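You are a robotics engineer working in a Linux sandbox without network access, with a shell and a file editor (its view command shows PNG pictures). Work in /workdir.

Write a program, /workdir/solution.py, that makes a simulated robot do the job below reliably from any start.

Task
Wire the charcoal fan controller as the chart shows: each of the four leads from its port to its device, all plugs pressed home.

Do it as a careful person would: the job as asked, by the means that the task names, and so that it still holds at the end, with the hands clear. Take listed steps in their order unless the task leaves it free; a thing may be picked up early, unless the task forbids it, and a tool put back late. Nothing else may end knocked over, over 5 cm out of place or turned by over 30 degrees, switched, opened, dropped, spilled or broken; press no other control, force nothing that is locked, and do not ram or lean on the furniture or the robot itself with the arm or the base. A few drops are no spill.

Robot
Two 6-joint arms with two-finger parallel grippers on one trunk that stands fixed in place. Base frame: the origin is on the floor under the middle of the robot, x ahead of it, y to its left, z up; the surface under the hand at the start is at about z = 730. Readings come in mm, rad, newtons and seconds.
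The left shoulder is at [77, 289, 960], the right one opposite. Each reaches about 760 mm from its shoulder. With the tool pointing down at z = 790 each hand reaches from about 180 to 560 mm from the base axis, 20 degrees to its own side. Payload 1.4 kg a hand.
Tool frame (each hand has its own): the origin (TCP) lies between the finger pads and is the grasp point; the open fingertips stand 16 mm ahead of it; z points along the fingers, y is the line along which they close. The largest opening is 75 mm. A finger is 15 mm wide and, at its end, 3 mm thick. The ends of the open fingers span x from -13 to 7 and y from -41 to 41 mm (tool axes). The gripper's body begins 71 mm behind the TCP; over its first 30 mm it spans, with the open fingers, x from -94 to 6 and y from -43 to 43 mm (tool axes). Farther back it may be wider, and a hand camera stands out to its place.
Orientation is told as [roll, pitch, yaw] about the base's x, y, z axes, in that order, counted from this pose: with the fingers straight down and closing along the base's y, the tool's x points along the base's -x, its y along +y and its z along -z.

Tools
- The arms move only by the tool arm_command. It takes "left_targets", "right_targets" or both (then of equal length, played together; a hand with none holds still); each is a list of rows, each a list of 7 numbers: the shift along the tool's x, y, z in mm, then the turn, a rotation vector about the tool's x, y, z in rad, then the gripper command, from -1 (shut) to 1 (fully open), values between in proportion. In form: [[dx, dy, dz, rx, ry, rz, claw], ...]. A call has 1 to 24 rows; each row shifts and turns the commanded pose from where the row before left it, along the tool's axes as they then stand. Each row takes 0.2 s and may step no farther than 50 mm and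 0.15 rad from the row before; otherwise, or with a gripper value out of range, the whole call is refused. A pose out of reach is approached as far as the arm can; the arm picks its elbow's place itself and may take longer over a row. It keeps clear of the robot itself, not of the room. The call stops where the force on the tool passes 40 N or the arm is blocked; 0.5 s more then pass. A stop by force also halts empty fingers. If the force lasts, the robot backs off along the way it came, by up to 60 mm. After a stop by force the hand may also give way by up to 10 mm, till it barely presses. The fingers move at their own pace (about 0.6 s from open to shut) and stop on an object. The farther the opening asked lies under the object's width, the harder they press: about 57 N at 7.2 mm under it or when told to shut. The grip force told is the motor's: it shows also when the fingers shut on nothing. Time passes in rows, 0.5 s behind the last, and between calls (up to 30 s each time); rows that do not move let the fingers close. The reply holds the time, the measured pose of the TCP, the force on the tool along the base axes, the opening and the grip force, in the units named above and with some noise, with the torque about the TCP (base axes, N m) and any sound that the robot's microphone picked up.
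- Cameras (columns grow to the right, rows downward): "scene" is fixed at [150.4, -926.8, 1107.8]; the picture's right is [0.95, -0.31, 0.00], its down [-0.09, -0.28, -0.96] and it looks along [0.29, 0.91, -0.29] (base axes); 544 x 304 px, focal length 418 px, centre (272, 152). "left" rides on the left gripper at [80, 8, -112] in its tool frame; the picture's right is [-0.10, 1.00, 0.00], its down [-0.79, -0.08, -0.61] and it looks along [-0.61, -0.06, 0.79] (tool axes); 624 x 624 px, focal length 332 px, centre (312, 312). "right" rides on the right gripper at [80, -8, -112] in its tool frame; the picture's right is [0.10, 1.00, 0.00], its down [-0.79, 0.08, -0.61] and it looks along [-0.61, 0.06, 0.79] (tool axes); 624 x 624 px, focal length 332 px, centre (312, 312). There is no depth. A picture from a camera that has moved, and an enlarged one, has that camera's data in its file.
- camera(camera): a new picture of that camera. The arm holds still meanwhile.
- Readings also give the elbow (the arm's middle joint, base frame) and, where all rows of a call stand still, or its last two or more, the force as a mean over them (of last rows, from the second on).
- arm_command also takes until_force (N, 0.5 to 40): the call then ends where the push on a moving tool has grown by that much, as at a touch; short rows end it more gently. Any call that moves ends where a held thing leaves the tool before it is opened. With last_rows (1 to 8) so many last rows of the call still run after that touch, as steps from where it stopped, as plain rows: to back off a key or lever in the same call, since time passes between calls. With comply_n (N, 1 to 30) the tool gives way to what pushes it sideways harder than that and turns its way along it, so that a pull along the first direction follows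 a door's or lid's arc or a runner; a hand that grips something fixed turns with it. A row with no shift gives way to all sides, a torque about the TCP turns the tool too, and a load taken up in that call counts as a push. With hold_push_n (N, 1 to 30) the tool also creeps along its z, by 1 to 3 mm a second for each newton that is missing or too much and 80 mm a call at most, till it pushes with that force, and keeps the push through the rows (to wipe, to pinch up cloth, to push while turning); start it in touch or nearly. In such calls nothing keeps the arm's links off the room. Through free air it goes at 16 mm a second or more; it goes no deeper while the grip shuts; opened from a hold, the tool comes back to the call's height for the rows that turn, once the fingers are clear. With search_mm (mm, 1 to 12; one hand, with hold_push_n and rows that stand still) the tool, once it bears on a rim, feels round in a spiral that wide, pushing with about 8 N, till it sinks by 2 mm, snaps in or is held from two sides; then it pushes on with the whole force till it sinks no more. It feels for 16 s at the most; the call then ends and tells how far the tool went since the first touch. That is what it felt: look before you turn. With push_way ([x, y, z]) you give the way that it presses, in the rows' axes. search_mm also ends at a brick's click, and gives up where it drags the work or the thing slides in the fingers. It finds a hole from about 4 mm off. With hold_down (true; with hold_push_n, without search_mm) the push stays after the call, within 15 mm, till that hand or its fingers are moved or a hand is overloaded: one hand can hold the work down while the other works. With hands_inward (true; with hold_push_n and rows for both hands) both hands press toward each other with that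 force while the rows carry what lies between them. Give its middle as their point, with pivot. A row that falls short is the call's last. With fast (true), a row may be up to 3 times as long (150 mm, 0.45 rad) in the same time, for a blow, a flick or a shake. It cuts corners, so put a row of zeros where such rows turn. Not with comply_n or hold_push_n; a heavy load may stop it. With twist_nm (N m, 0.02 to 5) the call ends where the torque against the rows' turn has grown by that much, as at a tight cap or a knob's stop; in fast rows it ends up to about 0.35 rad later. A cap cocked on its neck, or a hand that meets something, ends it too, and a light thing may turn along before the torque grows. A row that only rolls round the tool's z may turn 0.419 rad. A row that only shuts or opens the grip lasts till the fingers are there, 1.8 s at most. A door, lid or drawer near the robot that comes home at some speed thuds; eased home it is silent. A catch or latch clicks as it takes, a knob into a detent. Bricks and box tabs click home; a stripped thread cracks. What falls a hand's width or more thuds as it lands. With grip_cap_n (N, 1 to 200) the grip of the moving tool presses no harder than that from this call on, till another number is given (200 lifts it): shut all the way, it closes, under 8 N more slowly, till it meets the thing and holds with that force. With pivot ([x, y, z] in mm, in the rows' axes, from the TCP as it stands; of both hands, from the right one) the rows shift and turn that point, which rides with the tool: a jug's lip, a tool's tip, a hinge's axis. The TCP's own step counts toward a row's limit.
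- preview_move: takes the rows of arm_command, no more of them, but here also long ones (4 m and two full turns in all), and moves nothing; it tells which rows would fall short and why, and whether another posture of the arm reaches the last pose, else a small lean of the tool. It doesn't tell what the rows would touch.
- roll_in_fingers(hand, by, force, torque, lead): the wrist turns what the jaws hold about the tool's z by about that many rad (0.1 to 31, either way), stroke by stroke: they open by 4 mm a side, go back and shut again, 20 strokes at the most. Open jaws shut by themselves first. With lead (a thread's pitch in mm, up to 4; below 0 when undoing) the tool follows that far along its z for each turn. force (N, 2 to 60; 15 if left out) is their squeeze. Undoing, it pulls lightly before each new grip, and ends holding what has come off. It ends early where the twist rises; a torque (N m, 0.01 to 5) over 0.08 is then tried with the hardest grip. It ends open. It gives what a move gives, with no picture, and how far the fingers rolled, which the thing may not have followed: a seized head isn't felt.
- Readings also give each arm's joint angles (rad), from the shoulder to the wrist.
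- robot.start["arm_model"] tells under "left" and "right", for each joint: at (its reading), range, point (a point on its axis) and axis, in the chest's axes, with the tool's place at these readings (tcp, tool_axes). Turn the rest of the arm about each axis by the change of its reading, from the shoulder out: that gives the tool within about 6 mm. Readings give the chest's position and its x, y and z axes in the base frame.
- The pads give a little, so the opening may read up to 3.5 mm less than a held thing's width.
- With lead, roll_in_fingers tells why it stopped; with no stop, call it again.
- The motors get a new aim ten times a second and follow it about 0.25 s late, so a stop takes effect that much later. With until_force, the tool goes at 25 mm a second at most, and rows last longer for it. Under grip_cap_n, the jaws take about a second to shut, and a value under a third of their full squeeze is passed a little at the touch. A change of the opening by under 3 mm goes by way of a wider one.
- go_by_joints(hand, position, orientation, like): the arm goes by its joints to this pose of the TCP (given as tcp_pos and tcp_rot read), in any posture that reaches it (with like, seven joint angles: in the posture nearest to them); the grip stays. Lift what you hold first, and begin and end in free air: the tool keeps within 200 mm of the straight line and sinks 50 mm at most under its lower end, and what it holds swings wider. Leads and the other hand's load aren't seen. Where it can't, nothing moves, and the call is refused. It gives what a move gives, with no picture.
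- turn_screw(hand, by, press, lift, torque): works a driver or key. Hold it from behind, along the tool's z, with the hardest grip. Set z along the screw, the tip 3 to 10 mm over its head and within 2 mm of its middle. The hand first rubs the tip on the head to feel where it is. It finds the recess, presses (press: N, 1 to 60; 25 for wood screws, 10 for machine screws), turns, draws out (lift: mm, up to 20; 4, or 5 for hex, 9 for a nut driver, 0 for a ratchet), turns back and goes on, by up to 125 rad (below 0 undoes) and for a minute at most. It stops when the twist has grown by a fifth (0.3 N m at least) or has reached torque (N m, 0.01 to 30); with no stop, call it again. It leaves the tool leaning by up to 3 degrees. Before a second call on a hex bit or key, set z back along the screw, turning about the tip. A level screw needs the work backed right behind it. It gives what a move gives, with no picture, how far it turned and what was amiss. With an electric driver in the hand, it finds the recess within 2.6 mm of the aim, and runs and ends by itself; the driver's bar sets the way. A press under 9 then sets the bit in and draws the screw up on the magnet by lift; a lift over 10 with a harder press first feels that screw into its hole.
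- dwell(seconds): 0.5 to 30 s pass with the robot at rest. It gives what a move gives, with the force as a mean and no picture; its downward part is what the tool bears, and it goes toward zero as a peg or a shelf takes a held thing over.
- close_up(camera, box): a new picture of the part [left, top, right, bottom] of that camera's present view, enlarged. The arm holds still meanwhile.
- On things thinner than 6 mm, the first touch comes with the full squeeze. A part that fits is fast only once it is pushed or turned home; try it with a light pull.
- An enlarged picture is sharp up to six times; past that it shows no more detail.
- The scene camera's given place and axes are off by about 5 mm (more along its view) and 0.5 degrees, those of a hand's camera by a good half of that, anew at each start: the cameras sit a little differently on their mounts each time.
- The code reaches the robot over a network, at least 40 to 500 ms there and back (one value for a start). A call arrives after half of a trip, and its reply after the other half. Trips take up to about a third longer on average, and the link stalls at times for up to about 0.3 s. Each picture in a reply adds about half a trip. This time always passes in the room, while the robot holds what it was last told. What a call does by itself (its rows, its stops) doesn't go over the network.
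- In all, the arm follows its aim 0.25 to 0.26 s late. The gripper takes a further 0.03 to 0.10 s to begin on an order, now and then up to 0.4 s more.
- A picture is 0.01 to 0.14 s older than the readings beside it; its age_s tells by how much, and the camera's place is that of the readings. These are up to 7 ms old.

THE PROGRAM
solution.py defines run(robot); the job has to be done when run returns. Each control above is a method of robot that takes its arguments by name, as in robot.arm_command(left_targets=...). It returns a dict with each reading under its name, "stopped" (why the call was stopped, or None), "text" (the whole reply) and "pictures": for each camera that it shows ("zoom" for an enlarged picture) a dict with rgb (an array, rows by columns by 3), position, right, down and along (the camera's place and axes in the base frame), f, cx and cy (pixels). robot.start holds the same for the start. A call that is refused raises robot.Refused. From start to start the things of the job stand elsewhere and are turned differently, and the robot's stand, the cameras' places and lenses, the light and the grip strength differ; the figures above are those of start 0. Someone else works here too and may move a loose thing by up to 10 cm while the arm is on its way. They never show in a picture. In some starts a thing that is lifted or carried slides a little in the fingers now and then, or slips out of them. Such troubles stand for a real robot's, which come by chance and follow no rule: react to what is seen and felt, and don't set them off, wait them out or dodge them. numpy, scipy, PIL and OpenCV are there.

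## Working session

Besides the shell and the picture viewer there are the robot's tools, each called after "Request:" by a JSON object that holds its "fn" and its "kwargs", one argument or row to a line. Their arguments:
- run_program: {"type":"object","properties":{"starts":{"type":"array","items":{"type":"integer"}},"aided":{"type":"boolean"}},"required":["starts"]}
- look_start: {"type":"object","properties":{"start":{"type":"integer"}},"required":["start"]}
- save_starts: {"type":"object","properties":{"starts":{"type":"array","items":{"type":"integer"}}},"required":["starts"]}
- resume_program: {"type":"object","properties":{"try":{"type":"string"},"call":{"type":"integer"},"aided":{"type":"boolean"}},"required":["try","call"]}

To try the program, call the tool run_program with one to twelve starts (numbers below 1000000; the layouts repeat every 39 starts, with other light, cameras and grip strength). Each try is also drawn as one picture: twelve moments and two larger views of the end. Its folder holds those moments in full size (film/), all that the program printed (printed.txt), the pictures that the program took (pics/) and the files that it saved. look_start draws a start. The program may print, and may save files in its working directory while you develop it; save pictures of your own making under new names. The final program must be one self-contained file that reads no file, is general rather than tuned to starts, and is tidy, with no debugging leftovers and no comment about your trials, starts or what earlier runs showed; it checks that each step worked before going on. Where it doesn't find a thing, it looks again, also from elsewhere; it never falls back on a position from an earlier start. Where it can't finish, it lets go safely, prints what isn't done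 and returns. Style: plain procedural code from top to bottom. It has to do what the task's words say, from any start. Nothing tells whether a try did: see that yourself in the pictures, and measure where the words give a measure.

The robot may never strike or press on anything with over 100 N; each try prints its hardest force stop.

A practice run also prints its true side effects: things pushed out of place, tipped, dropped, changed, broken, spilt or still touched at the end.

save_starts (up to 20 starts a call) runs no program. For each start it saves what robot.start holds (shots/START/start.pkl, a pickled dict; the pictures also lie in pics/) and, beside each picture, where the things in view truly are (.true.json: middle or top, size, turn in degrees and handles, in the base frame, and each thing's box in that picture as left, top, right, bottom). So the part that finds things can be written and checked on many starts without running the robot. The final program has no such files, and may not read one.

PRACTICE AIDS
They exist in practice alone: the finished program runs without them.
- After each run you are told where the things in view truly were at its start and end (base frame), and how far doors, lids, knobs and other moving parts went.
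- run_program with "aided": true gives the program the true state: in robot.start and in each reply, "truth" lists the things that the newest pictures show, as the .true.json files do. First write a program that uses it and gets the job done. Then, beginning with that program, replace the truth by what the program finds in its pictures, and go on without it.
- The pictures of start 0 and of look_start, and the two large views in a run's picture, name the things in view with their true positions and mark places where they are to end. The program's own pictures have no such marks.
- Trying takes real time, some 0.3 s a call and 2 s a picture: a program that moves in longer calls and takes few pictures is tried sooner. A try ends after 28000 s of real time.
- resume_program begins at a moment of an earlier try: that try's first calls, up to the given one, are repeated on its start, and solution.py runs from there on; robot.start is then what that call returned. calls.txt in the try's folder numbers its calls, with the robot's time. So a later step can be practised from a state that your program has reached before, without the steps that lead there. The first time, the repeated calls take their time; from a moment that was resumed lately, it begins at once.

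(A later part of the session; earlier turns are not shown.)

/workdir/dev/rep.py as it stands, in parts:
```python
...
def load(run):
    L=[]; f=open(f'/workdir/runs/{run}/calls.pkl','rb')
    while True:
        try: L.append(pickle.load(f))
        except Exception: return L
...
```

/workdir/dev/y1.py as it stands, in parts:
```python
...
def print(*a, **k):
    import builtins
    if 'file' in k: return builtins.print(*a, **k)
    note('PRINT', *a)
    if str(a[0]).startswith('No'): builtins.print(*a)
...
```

```bash
cd /workdir; cat src/h_plug.py src/i_job.py
```

```text
# ---------------------------------------------------------------- turning a plug upright and seating it

def leaning(colour, lean, rear=(-3, 0, 8)):
    """A plug in the tool's frame that points straight down when the tool is tilted by `lean`."""
    return SimpleNamespace(colour=colour, rear=np.array(rear, float),
                           axis=np.array([np.sin(np.radians(lean)), 0, np.cos(np.radians(lean))]))


def upright_pose(held, place, yaw):
    """The pose that has the held plug pointing straight down with its tip at `place`."""
    axes = tool_pose(place, yaw, lean_of(held))[:3, :3]
    axes = turn(np.cross(axes @ held.axis, -UP)) @ axes
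    return frame(axes, place - axes @ tip_of(held))


def swivel_path(arm, bench, held, lean):
    """A wall of the controller, the way into it, and poses that swing the held plug round its pin till it lies flat."""
    near, _, _, half = CONTROLLER_BOX
    length = BODY_LENGTH + PIN_LENGTH[held.colour]
    for ahead, aside in ((58, half), (near, 60), (-5, half)):
        wall = apply(bench.pose, [ahead, arm.side * aside, CONTROLLER_HEIGHT])
        inward = bench.ahead if ahead == near else -arm.side * bench.left
        for first in np.minimum([50, 60], lean - lean_of(held) + 10):
            poses = []
            for part in np.linspace(1, 0, 9):
                sin, cos = np.sin(np.radians(first * part)), np.cos(np.radians(first * part))
                rear = wall - inward * max(2 + length * sin, PLUG_RADIUS + 22 * sin) + UP * (19 + length * (cos - 1) + 3 * part)
                poses.append(tool_pose(rear, bearing(inward), lean + (lean_of(held) + first - lean) * part, point=held.rear))
            if all(hand_fits(arm, bench, pose, 12, controller=False) for pose in poses[::4] + [shifted(poses[0], UP * 50)]):
                return wall, inward, poses
    return None


def push_round(arm, bench, held, lean):
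    """Push the loosely held plug against the controller's side, so that it swings round to `lean`.
    Returns poses that lead away from there."""
    path = swivel_path(arm, bench, held, lean)
    if path is None:
        raise Trouble("no side of the controller is in reach")
    wall, inward, poses = path
    travel(arm, shifted(poses[0], UP * 8 - inward * 10), 30)
    settle(arm, shifted(poses[0], -inward * 8), 1.5, tries=2)
    set_grip(arm, 0, 3)
    note("grip", arm.reply[arm.name + "_finger_force"], on_bench(bench, wall), round(lean_of(held)), lean)
    step_to(arm, shifted(poses[0], inward * 4), 6)
    pushes = np.linspace(3.2, 1.7, len(poses))
    send(arm, [aim_for(arm, pose, inward * push, held.rear) for pose, push in zip(poses, pushes)], 6)
    swung = leaning(held.colour, lean - 8)
    for push in np.arange(2.3, 7, 0.6):
        gap = (wall - apply(where(arm), held.rear)) @ inward
        seen = gap < PLUG_RADIUS + 6 and sight_held(shoot_at(arm, apply(where(arm), middle_of(swung)), 140), swung, 24)
        note("push", round(push, 1), round(gap, 1), seen and (seen.rear, round(lean_of(seen)), round(float(seen.score), 2)))
        if gap < PLUG_RADIUS - 2 or (lean_of(seen) > lean - 4 if seen and seen.score > 0.8 else gap < PLUG_RADIUS + 1):
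            break
        send(arm, [aim_for(arm, poses[-1], inward * push, held.rear)], 6)
    set_grip(arm, 0)
    away = (within_reach(arm, shifted(poses[-1], UP * up - inward * back)) for back, up in ((20, 8), (60, 50), (100, 90)))
    return [pose for pose in away if pose is not None]


def measure_held(arm, held, poses, lean):
    """Look at the held plug from these poses in turn until it is clear how it stands. Returns whether it is."""
    sightings = []
    for pose in poses:
        move(arm, pose, step=20)
        view = shoot_at(arm, apply(where(arm), middle_of(leaning(held.colour, lean))), 140)
        seen = sight_held(view, leaning(held.colour, lean), 24) or sight_held(view, leaning(held.colour, -50), 54)
        note("held", seen and (seen.rear, round(lean_of(seen)), round(float(seen.score), 2)))
        if seen and (seen.score > 0.8 or any(np.linalg.norm(tip_of(seen) - tip_of(other)) < 5 for other in sightings)):
            held.rear, held.axis = seen.rear, seen.axis
            return True
        sightings += [seen] if seen else []
    return False


def swivel(arm, bench, held, lean, socket):
    """Swing the held plug round between the fingers until it is seen to stand so that it can reach the socket."""
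    for extra in (0, 3, 6):
        if measure_held(arm, held, push_round(arm, bench, held, lean + extra), lean + extra):
            if lean_of(held) > 8 and socket_yaws(arm, bench, held, socket):
                return
            if lean_of(held) > lean + 6:
                break
    raise Trouble("the plug did not swing round as it should")


def socket_yaws(arm, bench, held, socket):
    """The hand's headings from which the held plug can be pressed into this socket, the best first."""
    yaws = []
    for yaw in bearing(bench.ahead) - arm.side * np.array([0, 25, -25, 45, 60, 75, 90, -50, 105]):
        home = upright_pose(held, socket - UP * 12, yaw)
        if (hand_fits(arm, bench, home, 20, 3) and reachable(arm, shifted(home, UP * 50))
                and clear_of_robot(arm, aim_for(arm, home, -UP * 21, tip_of(held)))):
            yaws.append(yaw)
    return yaws


def look_at_pin(arm, held, socket):
    """Measure the held plug anew if it shows well. Returns the view and the socket, or None if that does not show."""
    view = shoot_at(arm, (socket + apply(where(arm), held.rear)) / 2, 170)
    seen = sight_held(view, held, 15)
    if seen and (seen.score > 0.8 or seen.score > 0.62 and np.linalg.norm(tip_of(seen) - tip_of(held)) < 5):
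        held.rear, held.axis = seen.rear, seen.axis
    note("    pin", seen and (seen.rear, round(lean_of(seen)), round(float(seen.score), 2)))
    return view, sight_socket(view, socket)


def place_of_hole(arm, held, socket):
    """Where the pin, which rests beside or in the hole, would have to be, and how far it is from there in tool axes."""
    view, seen = look_at_pin(arm, held, socket)
    tip = apply(view.tool, tip_of(held))
    goal = at_height(view, project(view, socket if seen is None else seen), tip[2])
    aside = view.tool[:3, 1]
    note("  miss", np.array([(tip - goal) @ np.cross(aside, UP), (tip - goal) @ aside]), round(tip[2] - socket[2], 1), seen is not None)
    return goal if np.linalg.norm(goal - socket) < 8 else socket, (tip - goal) @ np.cross(aside, UP), (tip - goal) @ aside


def press(arm, held, pose, *forces):
    """Push down along the plug that stands at this pose, with each force in turn. Returns its tip's height."""
    tip = tip_of(held)
    for force in forces:
        sunk = apply(pose, tip)[2] - apply(where(arm), tip)[2]
        send(arm, [aim_for(arm, shifted(pose, -UP * sunk), -UP * force, tip)], 8)
    return apply(where(arm), tip)[2]


def drive_home(arm, held, pose, top):
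    """Press the plug in until it snaps, if it sinks below `top`, and try it with a light pull. Returns whether it holds."""
    arm.heard = ""
    depth = top - press(arm, held, pose, 12)
    for force in (16, 19, 22, 26) if depth > 3 else ():
        if "snap" in arm.heard or not clear_of_robot(arm, aim_for(arm, where(arm), -UP * force, tip_of(held))):
            break
        try:
            press(arm, held, pose, force)
        except OutOfReach:
            raise
        except Trouble:     # the soft arm has given way as far as the robot lets it
            break
    home = press(arm, held, pose, 3)
    holds = "snap" in arm.heard and press(arm, held, pose, -4) < home + 6 and "pop" not in arm.heard
    note("home", round(depth, 1), locals().get("force"), arm.heard, holds, round(top - home, 1))
    if holds:
        press(arm, held, pose, 0)
    return holds


def seat(arm, bench, held, socket, yaw):
    """Set the pin on its socket, correcting by the camera until it goes in, and press it home. Returns whether it did."""
    travel(arm, upright_pose(held, socket + UP * 22, yaw), 30)
    _, first = look_at_pin(arm, held, socket)
    settle(arm, upright_pose(held, (socket if first is None else first) + UP * 7, yaw), 1.0, tip_of(held), 2)
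    _, second = look_at_pin(arm, held, socket)
    note("hover", round(yaw), *[None if seen is None else seen - socket for seen in (first, second)])
    if first is None and second is None:
        return False
    socket = first if second is None else second
    goal = socket + UP
    for _ in range(6):
        settle(arm, upright_pose(held, goal + UP * 3.5, yaw), 0.6, tip_of(held))
        step_to(arm, upright_pose(held, goal - UP * 2, yaw), 4)
        pose, top = where(arm), goal[2]
        press(arm, held, pose, 4)
        note("peck", (apply(pose, tip_of(held)) - goal) @ np.array([level(yaw), level(yaw + 90), UP]).T)
        goal, ahead, aside = place_of_hole(arm, held, socket)
        if -8 < ahead < 2.8 and abs(aside) < 2.8:
            if drive_home(arm, held, pose, top):
                return True
            goal, _, _ = place_of_hole(arm, held, socket)
        if goal[2] < top - 3:
            press(arm, held, pose, -8)
    return False


def insert(arm, bench, held, key):
    """Seat the held plug in its socket, trying from up to three sides."""
    tried = []
    for _ in range(3):
        yaws = [yaw for yaw in socket_yaws(arm, bench, held, bench.sockets[key]) if yaw not in tried]
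        tried += yaws[:1]
        if yaws and seat(arm, bench, held, bench.sockets[key], yaws[0]):
            return
    raise Trouble("the pin did not find the hole" if tried else "the socket cannot be reached")


def let_go(arm):
    """Open the fingers a little and draw them back from what they held."""
    set_grip(arm, 24)
    here = where(arm)
    away = (within_reach(arm, shifted(here, UP * up - here[:3, 2] * back)) for up, back in ((0, 35), (60, 60)))
    move(arm, *[pose for pose in away if pose is not None], step=15)


# ---------------------------------------------------------------- the job

def plan_grip(arm, bench, key):
    """The lean that the plug needs to reach this socket, and the tilts at which it may be taken for that."""
    for lean in (22, 28, 34, 40):
        if socket_yaws(arm, bench, leaning(key[0], lean - 7), bench.sockets[key]):
            break
    tilts = [tilt for tilt in (15, 22, 29, 35)
             if swivel_path(arm, bench, leaning(key[0], tilt - 92, grip_point(tilt, PLUG_RADIUS)), lean)]
    if not tilts:
        raise Trouble("no side of the controller is in reach")
    return lean, tilts


def succeeds(step, arm, *arguments):
    """Carry out a step, and tell why if it fails."""
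    try:
        step(arm, *arguments)
    except (Trouble, arm.robot.Refused) as trouble:
        print("%s hand, %s: %s" % (arm.name, step.__name__, trouble))
        return False
    return True


def plug_in(arm, bench, key, shift_first):
    lean, tilts = plan_grip(arm, bench, key)
    note("==", key, lean, tilts, "t", arm.reply["time"])
    arm.held = take_plug(arm, bench, key[0], tilts, shift_first)
    swivel(arm, bench, arm.held, lean, bench.sockets[key])
    insert(arm, bench, arm.held, key)
    bench.seated.add(key)
    arm.held = None


def connect(arm, bench, key):
    """Put a plug of the socket's colour into the socket, beginning again after any trouble."""
    for attempt in range(3):
        done = succeeds(plug_in, arm, bench, key, attempt == 2)
        if arm.held and arm.opening > 0.3:
            succeeds(put_down, arm, bench, arm.held)
        arm.held = None
        if not succeeds(let_go, arm):
            succeeds(let_go, arm)
        if done:
            return


def run(robot):
    arms = [make_arm(robot, name) for name in ("left", "right")]
    try:
        for arm in arms:
            park(arm)
        bench = make_bench(calibrate(arms))
    except (Trouble, robot.Refused) as trouble:
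        print("No lead is connected: %s" % trouble)
        return
    note("bench", bench.pose[:3, 3], round(bearing(bench.ahead), 1))
    aside = {key: on_bench(bench, socket)[1] for key, socket in bench.sockets.items()}
    arms.sort(key=lambda arm: -np.linalg.norm(bench.pose[:3, 3] - arm.point[0]))
    for _ in range(2):
        for end in ("device", "port"):
            for arm in arms:
                keys = [(colour, end) for colour in COLOURS
                        if aside[colour, "device"] * arm.side > 0 and (colour, end) not in bench.seated]
                for key in sorted(keys, key=lambda key: aside[key] * arm.side * (1 if end == "port" else -1)):
                    connect(arm, bench, key)
                if keys and not succeeds(park, arm):
                    succeeds(park, arm)
    for colour, end in sorted(set(bench.sockets) - bench.seated):
        print("Not done: the %s lead is not plugged into its %s." % (colour, end))
```

```bash
cd /workdir; cat dev/rep.py dev/t12.py dev/t13.py dev/t14.py dev/devlog.py dev/ed.py; ls runs/023_start13; grep -v '^[0-9]* *pin\|  miss\|peck\| push \|held \|hover\|down ' runs/023_start13/notes.txt | cut -c1-170
```

```text
import pickle,numpy as np,cv2,sys,os
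from sol import *
np.set_printoptions(precision=1,suppress=True,linewidth=200)
def load(run):
    L=[]; f=open(f'/workdir/runs/{run}/calls.pkl','rb')
    while True:
        try: L.append(pickle.load(f))
        except Exception: return L
class Replay:
    def __init__(s,run): s.L=load(run); s.start=s.L[0][2]; s.i=0; s.Refused=RuntimeError; s.truth=s.start.get('truth',[])
    def __getattr__(s,name):
        def f(**kw):
            s.i+=1; n,k,r=s.L[s.i]; assert n==name,(n,name,s.i)
            if r.get('truth'): s.truth=r['truth']
            return r
        return f
def sheet(ims,cols,size,name='t',labels=None):
    out=[]
    for k,im in enumerate(ims):
        im=np.clip(im,0,255).astype(np.uint8)
        if im.ndim==2: im=np.dstack([im]*3)
        s=size/max(im.shape[:2]); im=cv2.resize(im[:,:,::-1],None,fx=s,fy=s,interpolation=cv2.INTER_AREA if s<1 else cv2.INTER_CUBIC)
        cv2.putText(im,str(labels[k] if labels else k),(4,16),0,.55,(255,0,255),1); out.append(im)
    H=max(i.shape[0] for i in out);W=max(i.shape[1] for i in out)
    out=[cv2.copyMakeBorder(i,0,H-i.shape[0],0,W-i.shape[1],0) for i in out]
    while len(out)%cols: out.append(out[0]*0)
    cv2.imwrite(f'/workdir/view/{name}.png',np.vstack([np.hstack(out[i:i+cols]) for i in range(0,len(out),cols)]))
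def pics(run): return [(i,list(r['pictures'].values())[0]['rgb']) for i,(n,k,r) in enumerate(load(run)) if n in('camera','close_up')]
from rep import *
import sys
run=sys.argv[1]; a,b=int(sys.argv[2]),int(sys.argv[3])
L=load(run)
for i in range(a,b):
    n,k,r=L[i]
    if n!='arm_command': print(i,n); continue
    h='left' if 'left_targets' in k else 'right'
    rows=np.array(k[h+'_targets'])
    print(i,h,len(rows),'sum',rows[:,:3].sum(0),np.round(np.degrees(rows[:,3:6].sum(0)),1),'pos',np.array(r[h+'_tcp_pos']),np.degrees(r[h+'_tcp_rot']),'F',np.array(r[h+'_wrist_force']),'q',np.round(r[h+'_joint angles'],2).tolist())
    t=r['text']
    extra=[l for l in t.split('\n') if not any(l.startswith(p) for p in ('time','left_','right_','chest','left joints','right joints'))]
    if extra: print('     ',' | '.join(extra)[:400])
from rep import *
import sys
run=sys.argv[1]; idx=[int(a) for a in sys.argv[2].split(',')]
P=dict(pics(run)); ks=[min(P,key=lambda k:abs(k-i)) for i in idx]
sheet([P[k] for k in ks],int(sys.argv[3]),int(sys.argv[4]),labels=ks)
# cache calibrated survey views with truth
from rep import *
import sol,sys
def cache(run):
    R=Replay(run); arms=[make_arm(R,n) for n in ('left','right')]
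    views=[]; 
    allp=[(i,n,k,r) for i,(n,k,r) in enumerate(R.L) if n in('camera','close_up')]
    ncal=int(open(f'/workdir/runs/{run}/notes.txt').readline().split()[0])
    op={'left':75,'right':75}; out=[]
    class One:
        def camera(s,**k): return s.r
        def close_up(s,**k): return s.r
    one=One()
    for a in arms: a.robot=one
    for i,(n,k,r) in enumerate(R.L):
        if 'left_opening' in r:
            for a in arms: a.opening=r[a.name+'_opening']
        if n in('camera','close_up'):
            arm=arms[k['camera']=='right']; one.r=r
            v=shoot(arm,k.get('box')); v.i=i; v.truth=r.get('truth',[]); v.kind=n
            if i<=ncal: v.rings=find_rings(v); views.append(v)
            else: v.rgb=v.rgb.astype(np.uint8); out.append(v)
        if i==ncal:
            s=group_rings(views); s=adjust(arms,views,adjust(arms,views,s,50),4); bench=make_bench(s)
    for a in arms: a.robot=None; a.reply=None
    for v in views: v.rgb=v.rgb.astype(np.uint8)
    pickle.dump((arms,bench,views,out),open(f'/workdir/runs/{run}/views.pkl','wb'))
    print(run,bench.pose[:3,3],len(out))
if __name__=='__main__':
    for run in sys.argv[1:]: cache(run)


# ======== dev
import pickle, time, os, sys
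np.set_printoptions(precision=1, suppress=True, linewidth=200)
class Logged:
    def __init__(s, r):
        s.r = r; s.start = r.start; s.Refused = r.Refused; s.log = [('start', {}, r.start)]; s.truth = r.start.get('truth', []); s.f = open('calls.pkl', 'wb'); pickle.dump(s.log[0], s.f); s.n = 0
    def __getattr__(s, name):
        def f(**kw):
            r = getattr(s.r, name)(**kw); s.n += 1
            if r.get('truth'): s.truth = r['truth']
            keep = r if name in ('camera', 'close_up') else {k: v for k, v in r.items() if k != 'pictures'}
            pickle.dump((name, kw, keep), s.f); s.f.flush()
            return r
        return f
def tplugs(robot, colour):
    return [(np.array(t['centre']), t['yaw'] + 90, t['tilt']) for t in robot.truth if t['name'] == colour + ' plug']
def sub(path, old, new, count=1):
    path='/workdir/src/'+path; s=open(path).read(); assert old in s, (path, old); open(path,'w').write(s.replace(old,new,count))
def put(path, name, text):
    """replace the top-level function `name` by text"""
    import re
    path='/workdir/src/'+path; s=open(path).read(); a=s.index('def %s('%name); assert a==0 or s[a-1]=='\n'
    m=re.search(r'\n\n\n(def |# ---|class )',s[a:]); b=a+m.start()+1 if m else len(s)
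    text=text.strip('\n')
    s=s[:a]+text+'\n'+s[b:] if text else s[:a]+s[b+2:]
    open(path,'w').write(s)
calls.pkl
calls.txt
film
film.png
notes.txt
pics
printed.txt
solution.py
30 bench [386.2 -37.5 727.3] -0.2
30 == ('black', 'device') 22 [15, 22, 29, 35] t 29.1
34 survey black 3 [(0.75, array([364., 209.]), 4, 39), (0.71, array([359., 257.]), 5, 43)]
34 fetch [144.2 230.7   1.8] 88 10 237.0 -78.0 to [180.  420.    6.3]
36 no piece (array([527.5, 190.2, 729.1]), array([ 0.6, -0.8, -0. ]))
36 fetch [145.9 241.1   1.8] -108 30 247.5 0.0 to [180.  420.    6.3]
39 no piece (array([528. , 208.5, 729.1]), array([0.8, 0.7, 0. ]))
39 fetch [150.1 249.2   1.8] 55 10 256.5 -78.0 to [180.  420.    6.3]
57 survey black 1 [(0.67, array([236., 401.]), -46, 60)]
59 room 54.75 tilt 29 [236.3 402.9   3.9]
73 grip 7.0 [58. 83. 36.] -61 22
94 home 9.5 19 snap True 12.3
97 == ('blue', 'device') 28 [15, 22, 29, 35] t 164.8
101 survey blue 4 [(1.0, array([202., 488.]), 23, 10), (1.0, array([225., 271.]), -17, 58)]
103 room 55.5 tilt 22 [225.9 266.8   4.9]
117 grip 7.0 [58. 83. 36.] -68 28
139 home 8.5 19 snap True 10.2
143 == ('yellow', 'device') 22 [15, 22, 29, 35] t 50.9
147 survey yellow 5 [(1.0, array([ 265., -173.]), 11, 18), (0.98, array([ 256., -126.]), 11, 28)]
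147 fetch [ 183.7 -214.8    1.8] 50 20 76.5 -0.0 to [ 140.  -295.     6.3]
164 survey yellow 4 [(1.0, array([ 163., -294.]), -9, 60), (1.0, array([ 257., -131.]), 15, 60)]
166 room 60.0 tilt 15 [ 164.3 -292.5    5.9]
199 grip 7.4 [ 58. -83.  36.] -73 22
221 home 9.4 19 snap True 14.4
224 == ('red', 'device') 22 [15, 22, 29, 35] t 333.9
228 survey red 3 [(1.0, array([ 128., -363.]), 11, 40), (1.0, array([ 138., -410.]), 11, 39)]
230 room 41.25 tilt 15 [ 127.7 -364.     5.2]
262 grip 7.4 [ 58. -83.  36.] -74 22
284 home 10.3 19 snap True 14.5
288 == ('blue', 'port') 22 [15, 22, 29, 35] t 231.2
291 survey blue 2 [(1.0, array([195., 460.]), 55, 56)]
293 room 58.5 tilt 15 [195.1 463.3   5.4]
308 grip 6.7 [58. 83. 36.] -75 22
340 home 9.2 19 snap True 12.0
343 == ('black', 'port') 22 [15, 22, 29, 35] t 487.8
347 survey black 2 [(0.56, array([ 58., 154.]), 72, 14)]
349 not seen
349 fetch [ 53.3 131.1   1.8] 77 10 18.0 -0.0 to [140.  270.    6.3]
351 no piece None
351 fetch [205.4 502.    1.8] -1 20 120.0 0.0 to [140.  270.    6.3]
353 no piece None
353 fetch [ 52.4 127.3   1.8] -104 10 120.0 0.0 to [140.  270.    6.3]
368 survey black 0 []
371 survey black 1 [(0.75, array([ 41., 223.]), 138, 60)]
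371 fetch [ 92.2 221.1   1.8] -3 30 45.0 -78.0 to [ 60.  295.    6.3]
388 survey black 1 [(0.73, array([ 89., 258.]), 42, 30)]
390 room 15.0 tilt 15 [ 89.8 258.9   4.2]
404 grip 7.7 [58. 83. 36.] -75 22
424 grip 7.4 [58. 83. 36.] -75 25
442 grip 7.1 [58. 83. 36.] 6 28
475 home 4.6 26  False 2.6
485 home 2.0 None  False -0.3
492 home 2.4 None  False 0.4
502 home 2.7 None  False 0.2
509 home 2.5 None  False 0.2
519 home 2.2 None  False 0.2
536 home 7.6 19 snap True 11.5
540 == ('red', 'port') 22 [15, 22, 29, 35] t 414.5
543 survey red 2 [(1.0, array([ 150., -397.]), -54, 55)]
545 room 60.0 tilt 15 [ 152.  -402.5    4.8]
560 grip 7.5 [ 58. -83.  36.] -75 22
586 home 9.0 19 snap True 14.3
589 == ('yellow', 'port') 22 [15, 22, 29, 35] t 811.1
592 survey yellow 2 [(1.0, array([ 257., -130.]), 16, 60)]
592 fetch [  54.2 -265.7    1.8] -3 10 120.0 0.0 to [ 140.  -295.     6.3]
608 survey yellow 1 [(1.0, array([ 244., -143.]), 17, 13)]
608 fetch [  56.1 -281.2    1.8] 4 10 120.0 -0.0 to [ 140.  -295.     6.3]
624 survey yellow 0 []
626 survey yellow 0 []
629 survey yellow 2 [(1.0, array([ 241., -143.]), 19, 10)]
629 fetch [  59.4 -278.9    1.8] 8 10 120.0 -0.0 to [ 140.  -295.     6.3]
645 survey yellow 0 []
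647 survey yellow 0 []
650 survey yellow 2 [(1.0, array([ 246., -142.]), 17, 10)]
650 fetch [ 156.3 -209.3    1.8] 30 30 102.0 -0.0 to [ 220.  -245.     6.3]
659 fetch [ 147.2 -213.7    1.8] 21 10 109.5 -0.0 to [ 220.  -245.     6.3]
675 survey yellow 2 [(0.96, array([ 196., -183.]), 14, 12)]
675 fetch [ 115.  -244.1    1.8] 40 10 90.0 -0.0 to [ 140.  -295.     6.3]
687 PRINT right hand, plug_in: no plug could be taken
689 == ('yellow', 'port') 22 [15, 22, 29, 35] t 948.6
692 survey yellow 2 [(1.0, array([ 157., -289.]), -22, 60)]
694 room 60.0 tilt 15 [ 158.4 -287.5    5. ]
729 grip 7.2 [ 58. -83.  36.] -73 22
752 home 8.9 22 snap True 14.6
756 real 2492
```

View /workdir/runs/023_start13/film.png

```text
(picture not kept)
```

```bash
cd /workdir/dev; cat > t19.py <<'E'
from rep import *
for run in sys.argv[1:]:
    L=load(run)
    print(run,[(i,r.get('heard')) for i,(n,k,r) in enumerate(L) if r.get('heard')])
E
OMP_NUM_THREADS=1 python t19.py 023_start{0,1,25,35,6,13,17,18,8,23,36,38}
```

```text
023_start0 [(84, 'snap'), (128, 'snap'), (203, 'snap'), (249, 'snap'), (293, 'snap'), (337, 'snap'), (389, 'snap'), (485, 'snap')]
023_start1 [(92, 'snap'), (141, 'snap'), (186, 'snap'), (237, 'snap'), (302, 'snap'), (364, 'snap'), (419, 'snap'), (578, 'snap')]
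023_start25 [(77, 'snap'), (130, 'snap'), (214, 'snap'), (284, 'snap'), (335, 'snap'), (762, 'snap'), (811, 'snap')]
023_start35 [(72, 'snap'), (140, 'snap'), (218, 'snap'), (270, 'snap'), (338, 'snap'), (386, 'snap'), (430, 'snap'), (506, 'snap')]
023_start6 [(92, 'snap'), (146, 'snap'), (209, 'snap'), (257, 'snap'), (321, 'snap'), (385, 'snap'), (505, 'snap'), (551, 'snap')]
023_start13 [(92, 'snap'), (137, 'snap'), (219, 'snap'), (282, 'snap'), (338, 'snap'), (383, 'pop'), (534, 'snap'), (584, 'snap'), (750, 'snap')]
023_start17 [(89, 'snap'), (134, 'snap'), (178, 'snap'), (320, 'snap')]
023_start18 [(84, 'snap'), (174, 'snap'), (256, 'snap'), (309, 'snap'), (353, 'snap'), (437, 'snap'), (544, 'snap'), (643, 'snap')]
023_start8 [(69, 'snap'), (118, 'snap'), (170, 'snap'), (242, 'snap'), (305, 'snap'), (381, 'snap'), (532, 'snap'), (580, 'snap')]
023_start23 [(77, 'snap'), (124, 'snap'), (192, 'snap'), (235, 'snap'), (289, 'snap'), (406, 'snap'), (516, 'snap'), (581, 'snap')]
023_start36 [(100, 'snap'), (157, 'snap'), (210, 'snap'), (271, 'snap'), (330, 'snap'), (754, 'snap')]
023_start38 [(100, 'snap'), (170, 'snap'), (225, 'snap'), (290, 'snap'), (361, 'snap'), (533, 'snap'), (598, 'snap')]
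```

```bash
cd /workdir/dev; OMP_NUM_THREADS=1 python t13.py 023_start13 345,346,347,349,351,367,370,371,373,387,388,390 4 400; cd ..; for s in 25; do echo "#### $s"; grep -v '^[0-9]* *pin\|  miss\|peck\| push \|held \|hover\|down \|grip' runs/023_start$s/notes.txt | sed 's/array//g' | cut -c1-150; done
```

```text
#### 25
32 bench [337.   75.4 729.8] 0.4
32 == ('yellow', 'device') 22 [15, 22, 29, 35] t 50.1
36 survey yellow 4 [(1.0, ([ 282., -245.]), 29, 42), (1.0, ([ 256., -202.]), 21, 42)]
38 room 42.75 tilt 22 [ 259.5 -197.5    4.7]
79 home 10.0 19 snap True 14.1
82 == ('red', 'device') 22 [15, 22, 29, 35] t 116.3
86 survey red 2 [(1.0, ([ 204., -363.]), -24, 39), (1.0, ([ 216., -319.]), -14, 30)]
88 room 30.75 tilt 15 [ 216.5 -320.3    3.3]
132 home 3.2 19 snap True 14.9
136 == ('black', 'device') 22 [15, 22, 29, 35] t 28.0
140 survey black 4 [(0.63, ([228., 450.]), -3, 41), (0.73, ([225., 402.]), -4, 42)]
142 room 43.5 tilt 22 [225.9 404.7   4.2]
216 home 6.9 19 snap True 11.4
219 == ('blue', 'device') 22 [15, 22, 29, 35] t 267.6
223 survey blue 4 [(1.0, ([271., 334.]), 3, 41), (1.0, ([274., 286.]), 3, 42)]
223 fetch [236.2 284.7   1.8] 1 20 30.0 0.0 to [180.  270.    6.3]
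241 survey blue 4 [(1.0, ([269., 335.]), 1, 60), (1.0, ([191., 267.]), 3, 55)]
243 room 54.0 tilt 15 [190.9 264.7   4.9]
286 home 6.6 19 snap True 10.6
290 == ('red', 'port') 22 [15, 22, 29, 35] t 180.1
293 survey red 2 [(1.0, ([ 204., -363.]), -22, 60)]
295 room 60.0 tilt 15 [ 203.9 -364.2    3.6]
337 home 11.0 19 snap True 14.4
340 == ('yellow', 'port') 22 [15, 22, 29, 35] t 407.2
343 survey yellow 2 [(1.0, ([ 167., -209.]), -24, 10)]
343 fetch [  90.2 -175.1    1.8] -25 30 69.0 0.0 to [ 180.  -295.     6.3]
353 fetch [  80.5 -170.2    1.8] -26 20 78.0 0.0 to [ 180.  -295.     6.3]
355 no piece None
355 fetch [  71.9 -166.2    1.8] -24 20 87.0 0.0 to [ 180.  -295.     6.3]
357 no piece None
357 fetch [  58.7 -160.     1.8] -27 10 120.0 0.0 to [ 180.  -295.     6.3]
359 no piece None
359 fetch [  67.7 -164.3    1.8] -25 10 120.0 0.0 to [ 180.  -295.     6.3]
361 no piece None
361 fetch [  76.6 -168.6    1.8] -25 20 120.0 0.0 to [ 180.  -295.     6.3]
363 no piece None
369 survey yellow 13 []
375 survey yellow 9 []
381 survey yellow 6 []
387 survey yellow 6 []
393 survey yellow 14 []
399 survey yellow 6 []
399 fetch [ -16.1 -122.1    1.8] 27 10 120.0 0.0 to [ 220.  -245.     6.3]
401 no piece None
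401 fetch [   0.8 -112.8    1.8] 31 30 120.0 0.0 to [ 220.  -245.     6.3]
403 no piece None
403 fetch [  99.2 -111.8    1.8] -15 20 120.0 0.0 to [ 220.  -245.     6.3]
405 no piece None
405 PRINT right hand, plug_in: no plug could be taken
407 == ('yellow', 'port') 22 [15, 22, 29, 35] t 474.4
413 survey yellow 12 []
419 survey yellow 7 []
425 survey yellow 9 []
430 survey yellow 3 []
436 survey yellow 14 []
442 survey yellow 9 []
442 fetch [ 137.3 -269.4    1.8] 8 10 120.0 0.0 to [ 100.  -370.     6.3]
444 no piece None
444 fetch [ -14.4 -123.1    1.8] 23 10 120.0 0.0 to [ 220.  -245.     6.3]
462 survey yellow 2 []
468 survey yellow 4 []
474 survey yellow 12 []
478 survey yellow 2 []
484 survey yellow 16 []
489 survey yellow 3 []
489 fetch [ 107.4 -109.     1.8] 68 20 120.0 -0.0 to [ 180.  -320.     6.3]
491 no piece (([442.4, -31. , 731.6]), ([-0.1, -1. ,  0. ]))
491 fetch [ 104.9 -110.9    1.8] 47 20 120.0 -0.0 to [ 220.  -245.     6.3]
493 no piece None
493 fetch [ 100.1 -118.9    1.8] 72 20 120.0 -0.0 to [ 220.  -245.     6.3]
495 no piece None
495 fetch [  99.7 -127.7    1.8] 102 10 120.0 -0.0 to [ 220.  -245.     6.3]
497 no piece None
497 fetch [ -31.7 -195.8    1.8] 11 10 120.0 0.0 to [ 140.  -295.     6.3]
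499 no piece None
499 fetch [ -22.  -192.8    1.8] 26 10 120.0 0.0 to [ 140.  -295.     6.3]
501 no piece None
501 fetch [ -12.8 -187.6    1.8] 34 10 120.0 0.0 to [ 140.  -295.     6.3]
503 no piece None
503 fetch [ 200.7 -237.2    1.8] 1 10 120.0 0.0 to [ 220.  -245.     6.3]
505 no piece None
505 fetch [ 190.1 -237.2    1.8] 0 10 120.0 0.0 to [ 220.  -245.     6.3]
525 survey yellow 7 []
531 survey yellow 7 []
537 survey yellow 5 []
542 survey yellow 3 []
548 survey yellow 12 []
554 survey yellow 7 []
554 fetch [ 109.1 -120.5    1.8] -55 20 120.0 0.0 to [ 180.  -320.     6.3]
556 no piece None
556 fetch [  41.2 -167.4    1.8] 41 10 120.0 -0.0 to [ 140.  -395.     6.3]
558 no piece None
558 fetch [  46.8 -163.2    1.8] 36 10 120.0 -0.0 to [ 140.  -395.     6.3]
578 survey yellow 11 []
584 survey yellow 7 []
590 survey yellow 11 []
596 survey yellow 4 []
602 survey yellow 10 []
608 survey yellow 17 []
608 fetch [  96.2 -139.8    1.8] 89 10 120.0 -0.0 to [ 180.  -345.     6.3]
627 survey yellow 5 []
631 survey yellow 2 []
635 survey yellow 2 []
638 survey yellow 1 []
644 survey yellow 9 []
646 survey yellow 0 []
646 fetch [ 155.8 -274.6    1.8] 21 10 120.0 -0.0 to [ 180.  -295.     6.3]
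660 PRINT right hand, plug_in: no plug could be taken
662 == ('yellow', 'port') 22 [15, 22, 29, 35] t 740.5
664 survey yellow 0 []
667 survey yellow 1 [(0.77, ([  35., -259.]), 79, 10)]
667 fetch [  58.9 -205.2    1.8] 51 10 64.5 -78.0 to [ 100.  -320.     6.3]
684 survey yellow 3 [(0.96, ([ 119., -313.]), -174, 12)]
684 fetch [  89.5 -287.2    1.8] -60 10 45.0 0.0 to [ 180.  -295.     6.3]
694 fetch [  85.7 -278.6    1.8] -71 10 51.0 0.0 to [ 180.  -295.     6.3]
696 no piece (([ 412.1, -194.2,  731.6]), ([0.5, 0.9, 0. ]))
696 fetch [  97.6 -294.8    1.8] -31 10 34.5 0.0 to [ 180.  -295.     6.3]
698 no piece None
698 fetch [ 104.3 -297.9    1.8] -13 10 120.0 0.0 to [ 180.  -295.     6.3]
700 no piece None
700 fetch [  96.4 -294.3    1.8] -35 10 120.0 0.0 to [ 180.  -295.     6.3]
702 no piece None
702 fetch [ 112.8 -298.     1.8] 9 10 120.0 0.0 to [ 180.  -295.     6.3]
704 no piece None
704 PRINT right hand, plug_in: no plug could be taken
707 == ('blue', 'port') 22 [15, 22, 29, 35] t 347.6
710 survey blue 3 [(1.0, ([269., 325.]), 27, 60)]
710 fetch [233.6 305.6   1.8] 27 20 30.0 -0.0 to [140.  295.    6.3]
726 survey blue 2 [(1.0, ([151., 300.]), 4, 60)]
728 room 60.0 tilt 15 [151.7 297.5   5. ]
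764 home 6.5 19 snap True 10.5
767 == ('black', 'port') 22 [15, 22, 29, 35] t 871.8
770 survey black 2 [(0.98, ([228., 442.]), 43, 60)]
772 room 60.0 tilt 22 [228.6 445.7   4.2]
813 home 6.2 19 snap True 11.2
817 == ('yellow', 'port') 22 [15, 22, 29, 35] t 801.3
820 survey yellow 4 [(0.96, ([ 101., -308.]), 177, 11)]
820 fetch [  89.3 -287.1    1.8] -55 10 30.0 0.0 to [ 180.  -295.     6.3]
822 no piece None
822 fetch [  85.1 -278.     1.8] -76 10 37.5 0.0 to [ 180.  -295.     6.3]
824 no piece (([ 426.7, -203.3,  731.6]), ([0.6, 0.8, 0. ]))
824 fetch [ 106.7 -291.7    1.8] 19 10 19.5 -78.0 to [ 140.  -295.     6.3]
826 no piece None
826 fetch [  89.  -286.8    1.8] -57 10 120.0 0.0 to [ 180.  -295.     6.3]
828 no piece (([ 434.2, -208.6,  731.6]), ([-0.4, -0.9,  0. ]))
828 fetch [  84.9 -277.5    1.8] 103 10 120.0 -0.0 to [ 180.  -295.     6.3]
831 no piece (([ 423.1, -202.8,  731.6]), ([ 0.8, -0.6,  0. ]))
831 fetch [  83.2 -267.3    1.8] 96 10 120.0 -0.0 to [ 180.  -295.     6.3]
833 no piece (([ 417.8, -196.4,  731.6]), ([ 0.7, -0.7,  0. ]))
836 survey yellow 3 [(0.96, ([ 101., -310.]), 177, 11)]
836 fetch [  84.4 -272.8    1.8] -83 10 45.0 0.0 to [ 140.  -270.     6.3]
838 no piece (([ 428.5, -201.6,  731.6]), ([0.7, 0.7, 0. ]))
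838 fetch [  83.8 -263.     1.8] -90 10 52.5 0.0 to [ 140.  -270.     6.3]
840 no piece (([ 433.7, -198.1,  731.6]), ([0.7, 0.7, 0. ]))
840 fetch [  86.5 -283.1    1.8] -73 10 37.5 0.0 to [ 140.  -270.     6.3]
842 no piece (([ 426.7, -206.3,  731.6]), ([ 0.6,  0.8, -0. ]))
842 fetch [  96.1 -294.4    1.8] -21 10 120.0 0.0 to [ 140.  -270.     6.3]
844 no piece None
844 fetch [  89.  -288.4    1.8] -59 10 120.0 0.0 to [ 140.  -270.     6.3]
846 no piece None
846 fetch [  85.4 -279.     1.8] 102 10 120.0 -0.0 to [ 140.  -270.     6.3]
849 no piece (([ 425.2, -201.9,  731.6]), ([ 0.8, -0.6, -0. ]))
849 PRINT right hand, plug_in: no plug could be taken
851 == ('yellow', 'port') 22 [15, 22, 29, 35] t 988.7
854 survey yellow 3 [(0.96, ([ 101., -310.]), 177, 10)]
854 fetch [  86.  -279.9    1.8] -78 10 37.5 0.0 to [ 140.  -270.     6.3]
856 no piece (([ 423.5, -202.4,  731.6]), ([ 0.6,  0.8, -0. ]))
856 fetch [ 108.7 -293.4    1.8] 20 10 19.5 -78.0 to [ 140.  -295.     6.3]
858 no piece None
858 fetch [  84.6 -269.3    1.8] -86 10 46.5 0.0 to [ 140.  -270.     6.3]
860 no piece (([ 428.6, -198.5,  731.6]), ([0.7, 0.7, 0. ]))
860 fetch [  89.3 -288.3    1.8] -59 10 120.0 0.0 to [ 140.  -270.     6.3]
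862 no piece None
862 fetch [  85.8 -278.9    1.8] 101 10 120.0 -0.0 to [ 140.  -270.     6.3]
865 no piece (([ 424.8, -201.7,  731.6]), ([ 0.8, -0.6, -0. ]))
865 fetch [  84.4 -269.1    1.8] 96 10 120.0 -0.0 to [ 140.  -270.     6.3]
867 no piece (([ 417.6, -196.7,  731.6]), ([ 0.7, -0.7,  0. ]))
870 survey yellow 3 [(0.96, ([ 101., -310.]), 177, 10)]
870 fetch [  84.2 -272.     1.8] -83 10 45.0 0.0 to [ 140.  -270.     6.3]
872 no piece (([ 426.9, -200.9,  731.6]), ([ 0.7,  0.7, -0. ]))
872 fetch [  86.2 -282.2    1.8] -75 10 37.5 0.0 to [ 140.  -270.     6.3]
874 no piece (([ 428.7, -206.5,  731.6]), ([ 0.6,  0.8, -0. ]))
874 fetch [  83.8 -261.6    1.8] -90 10 55.5 0.0 to [ 140.  -270.     6.3]
876 no piece (([ 432.2, -195.3,  731.6]), ([ 0.7,  0.7, -0. ]))
876 fetch [  96.  -294.2    1.8] -22 10 120.0 0.0 to [ 140.  -270.     6.3]
878 no piece None
878 fetch [  89.  -288.2    1.8] -58 10 120.0 0.0 to [ 140.  -270.     6.3]
880 no piece None
880 fetch [  85.3 -279.1    1.8] 102 10 120.0 -0.0 to [ 140.  -270.     6.3]
883 no piece (([ 423.8, -203. ,  731.6]), ([ 0.8, -0.6, -0. ]))
883 PRINT right hand, plug_in: no plug could be taken
885 == ('yellow', 'port') 22 [15, 22, 29, 35] t 1049.1
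886 CAP
```

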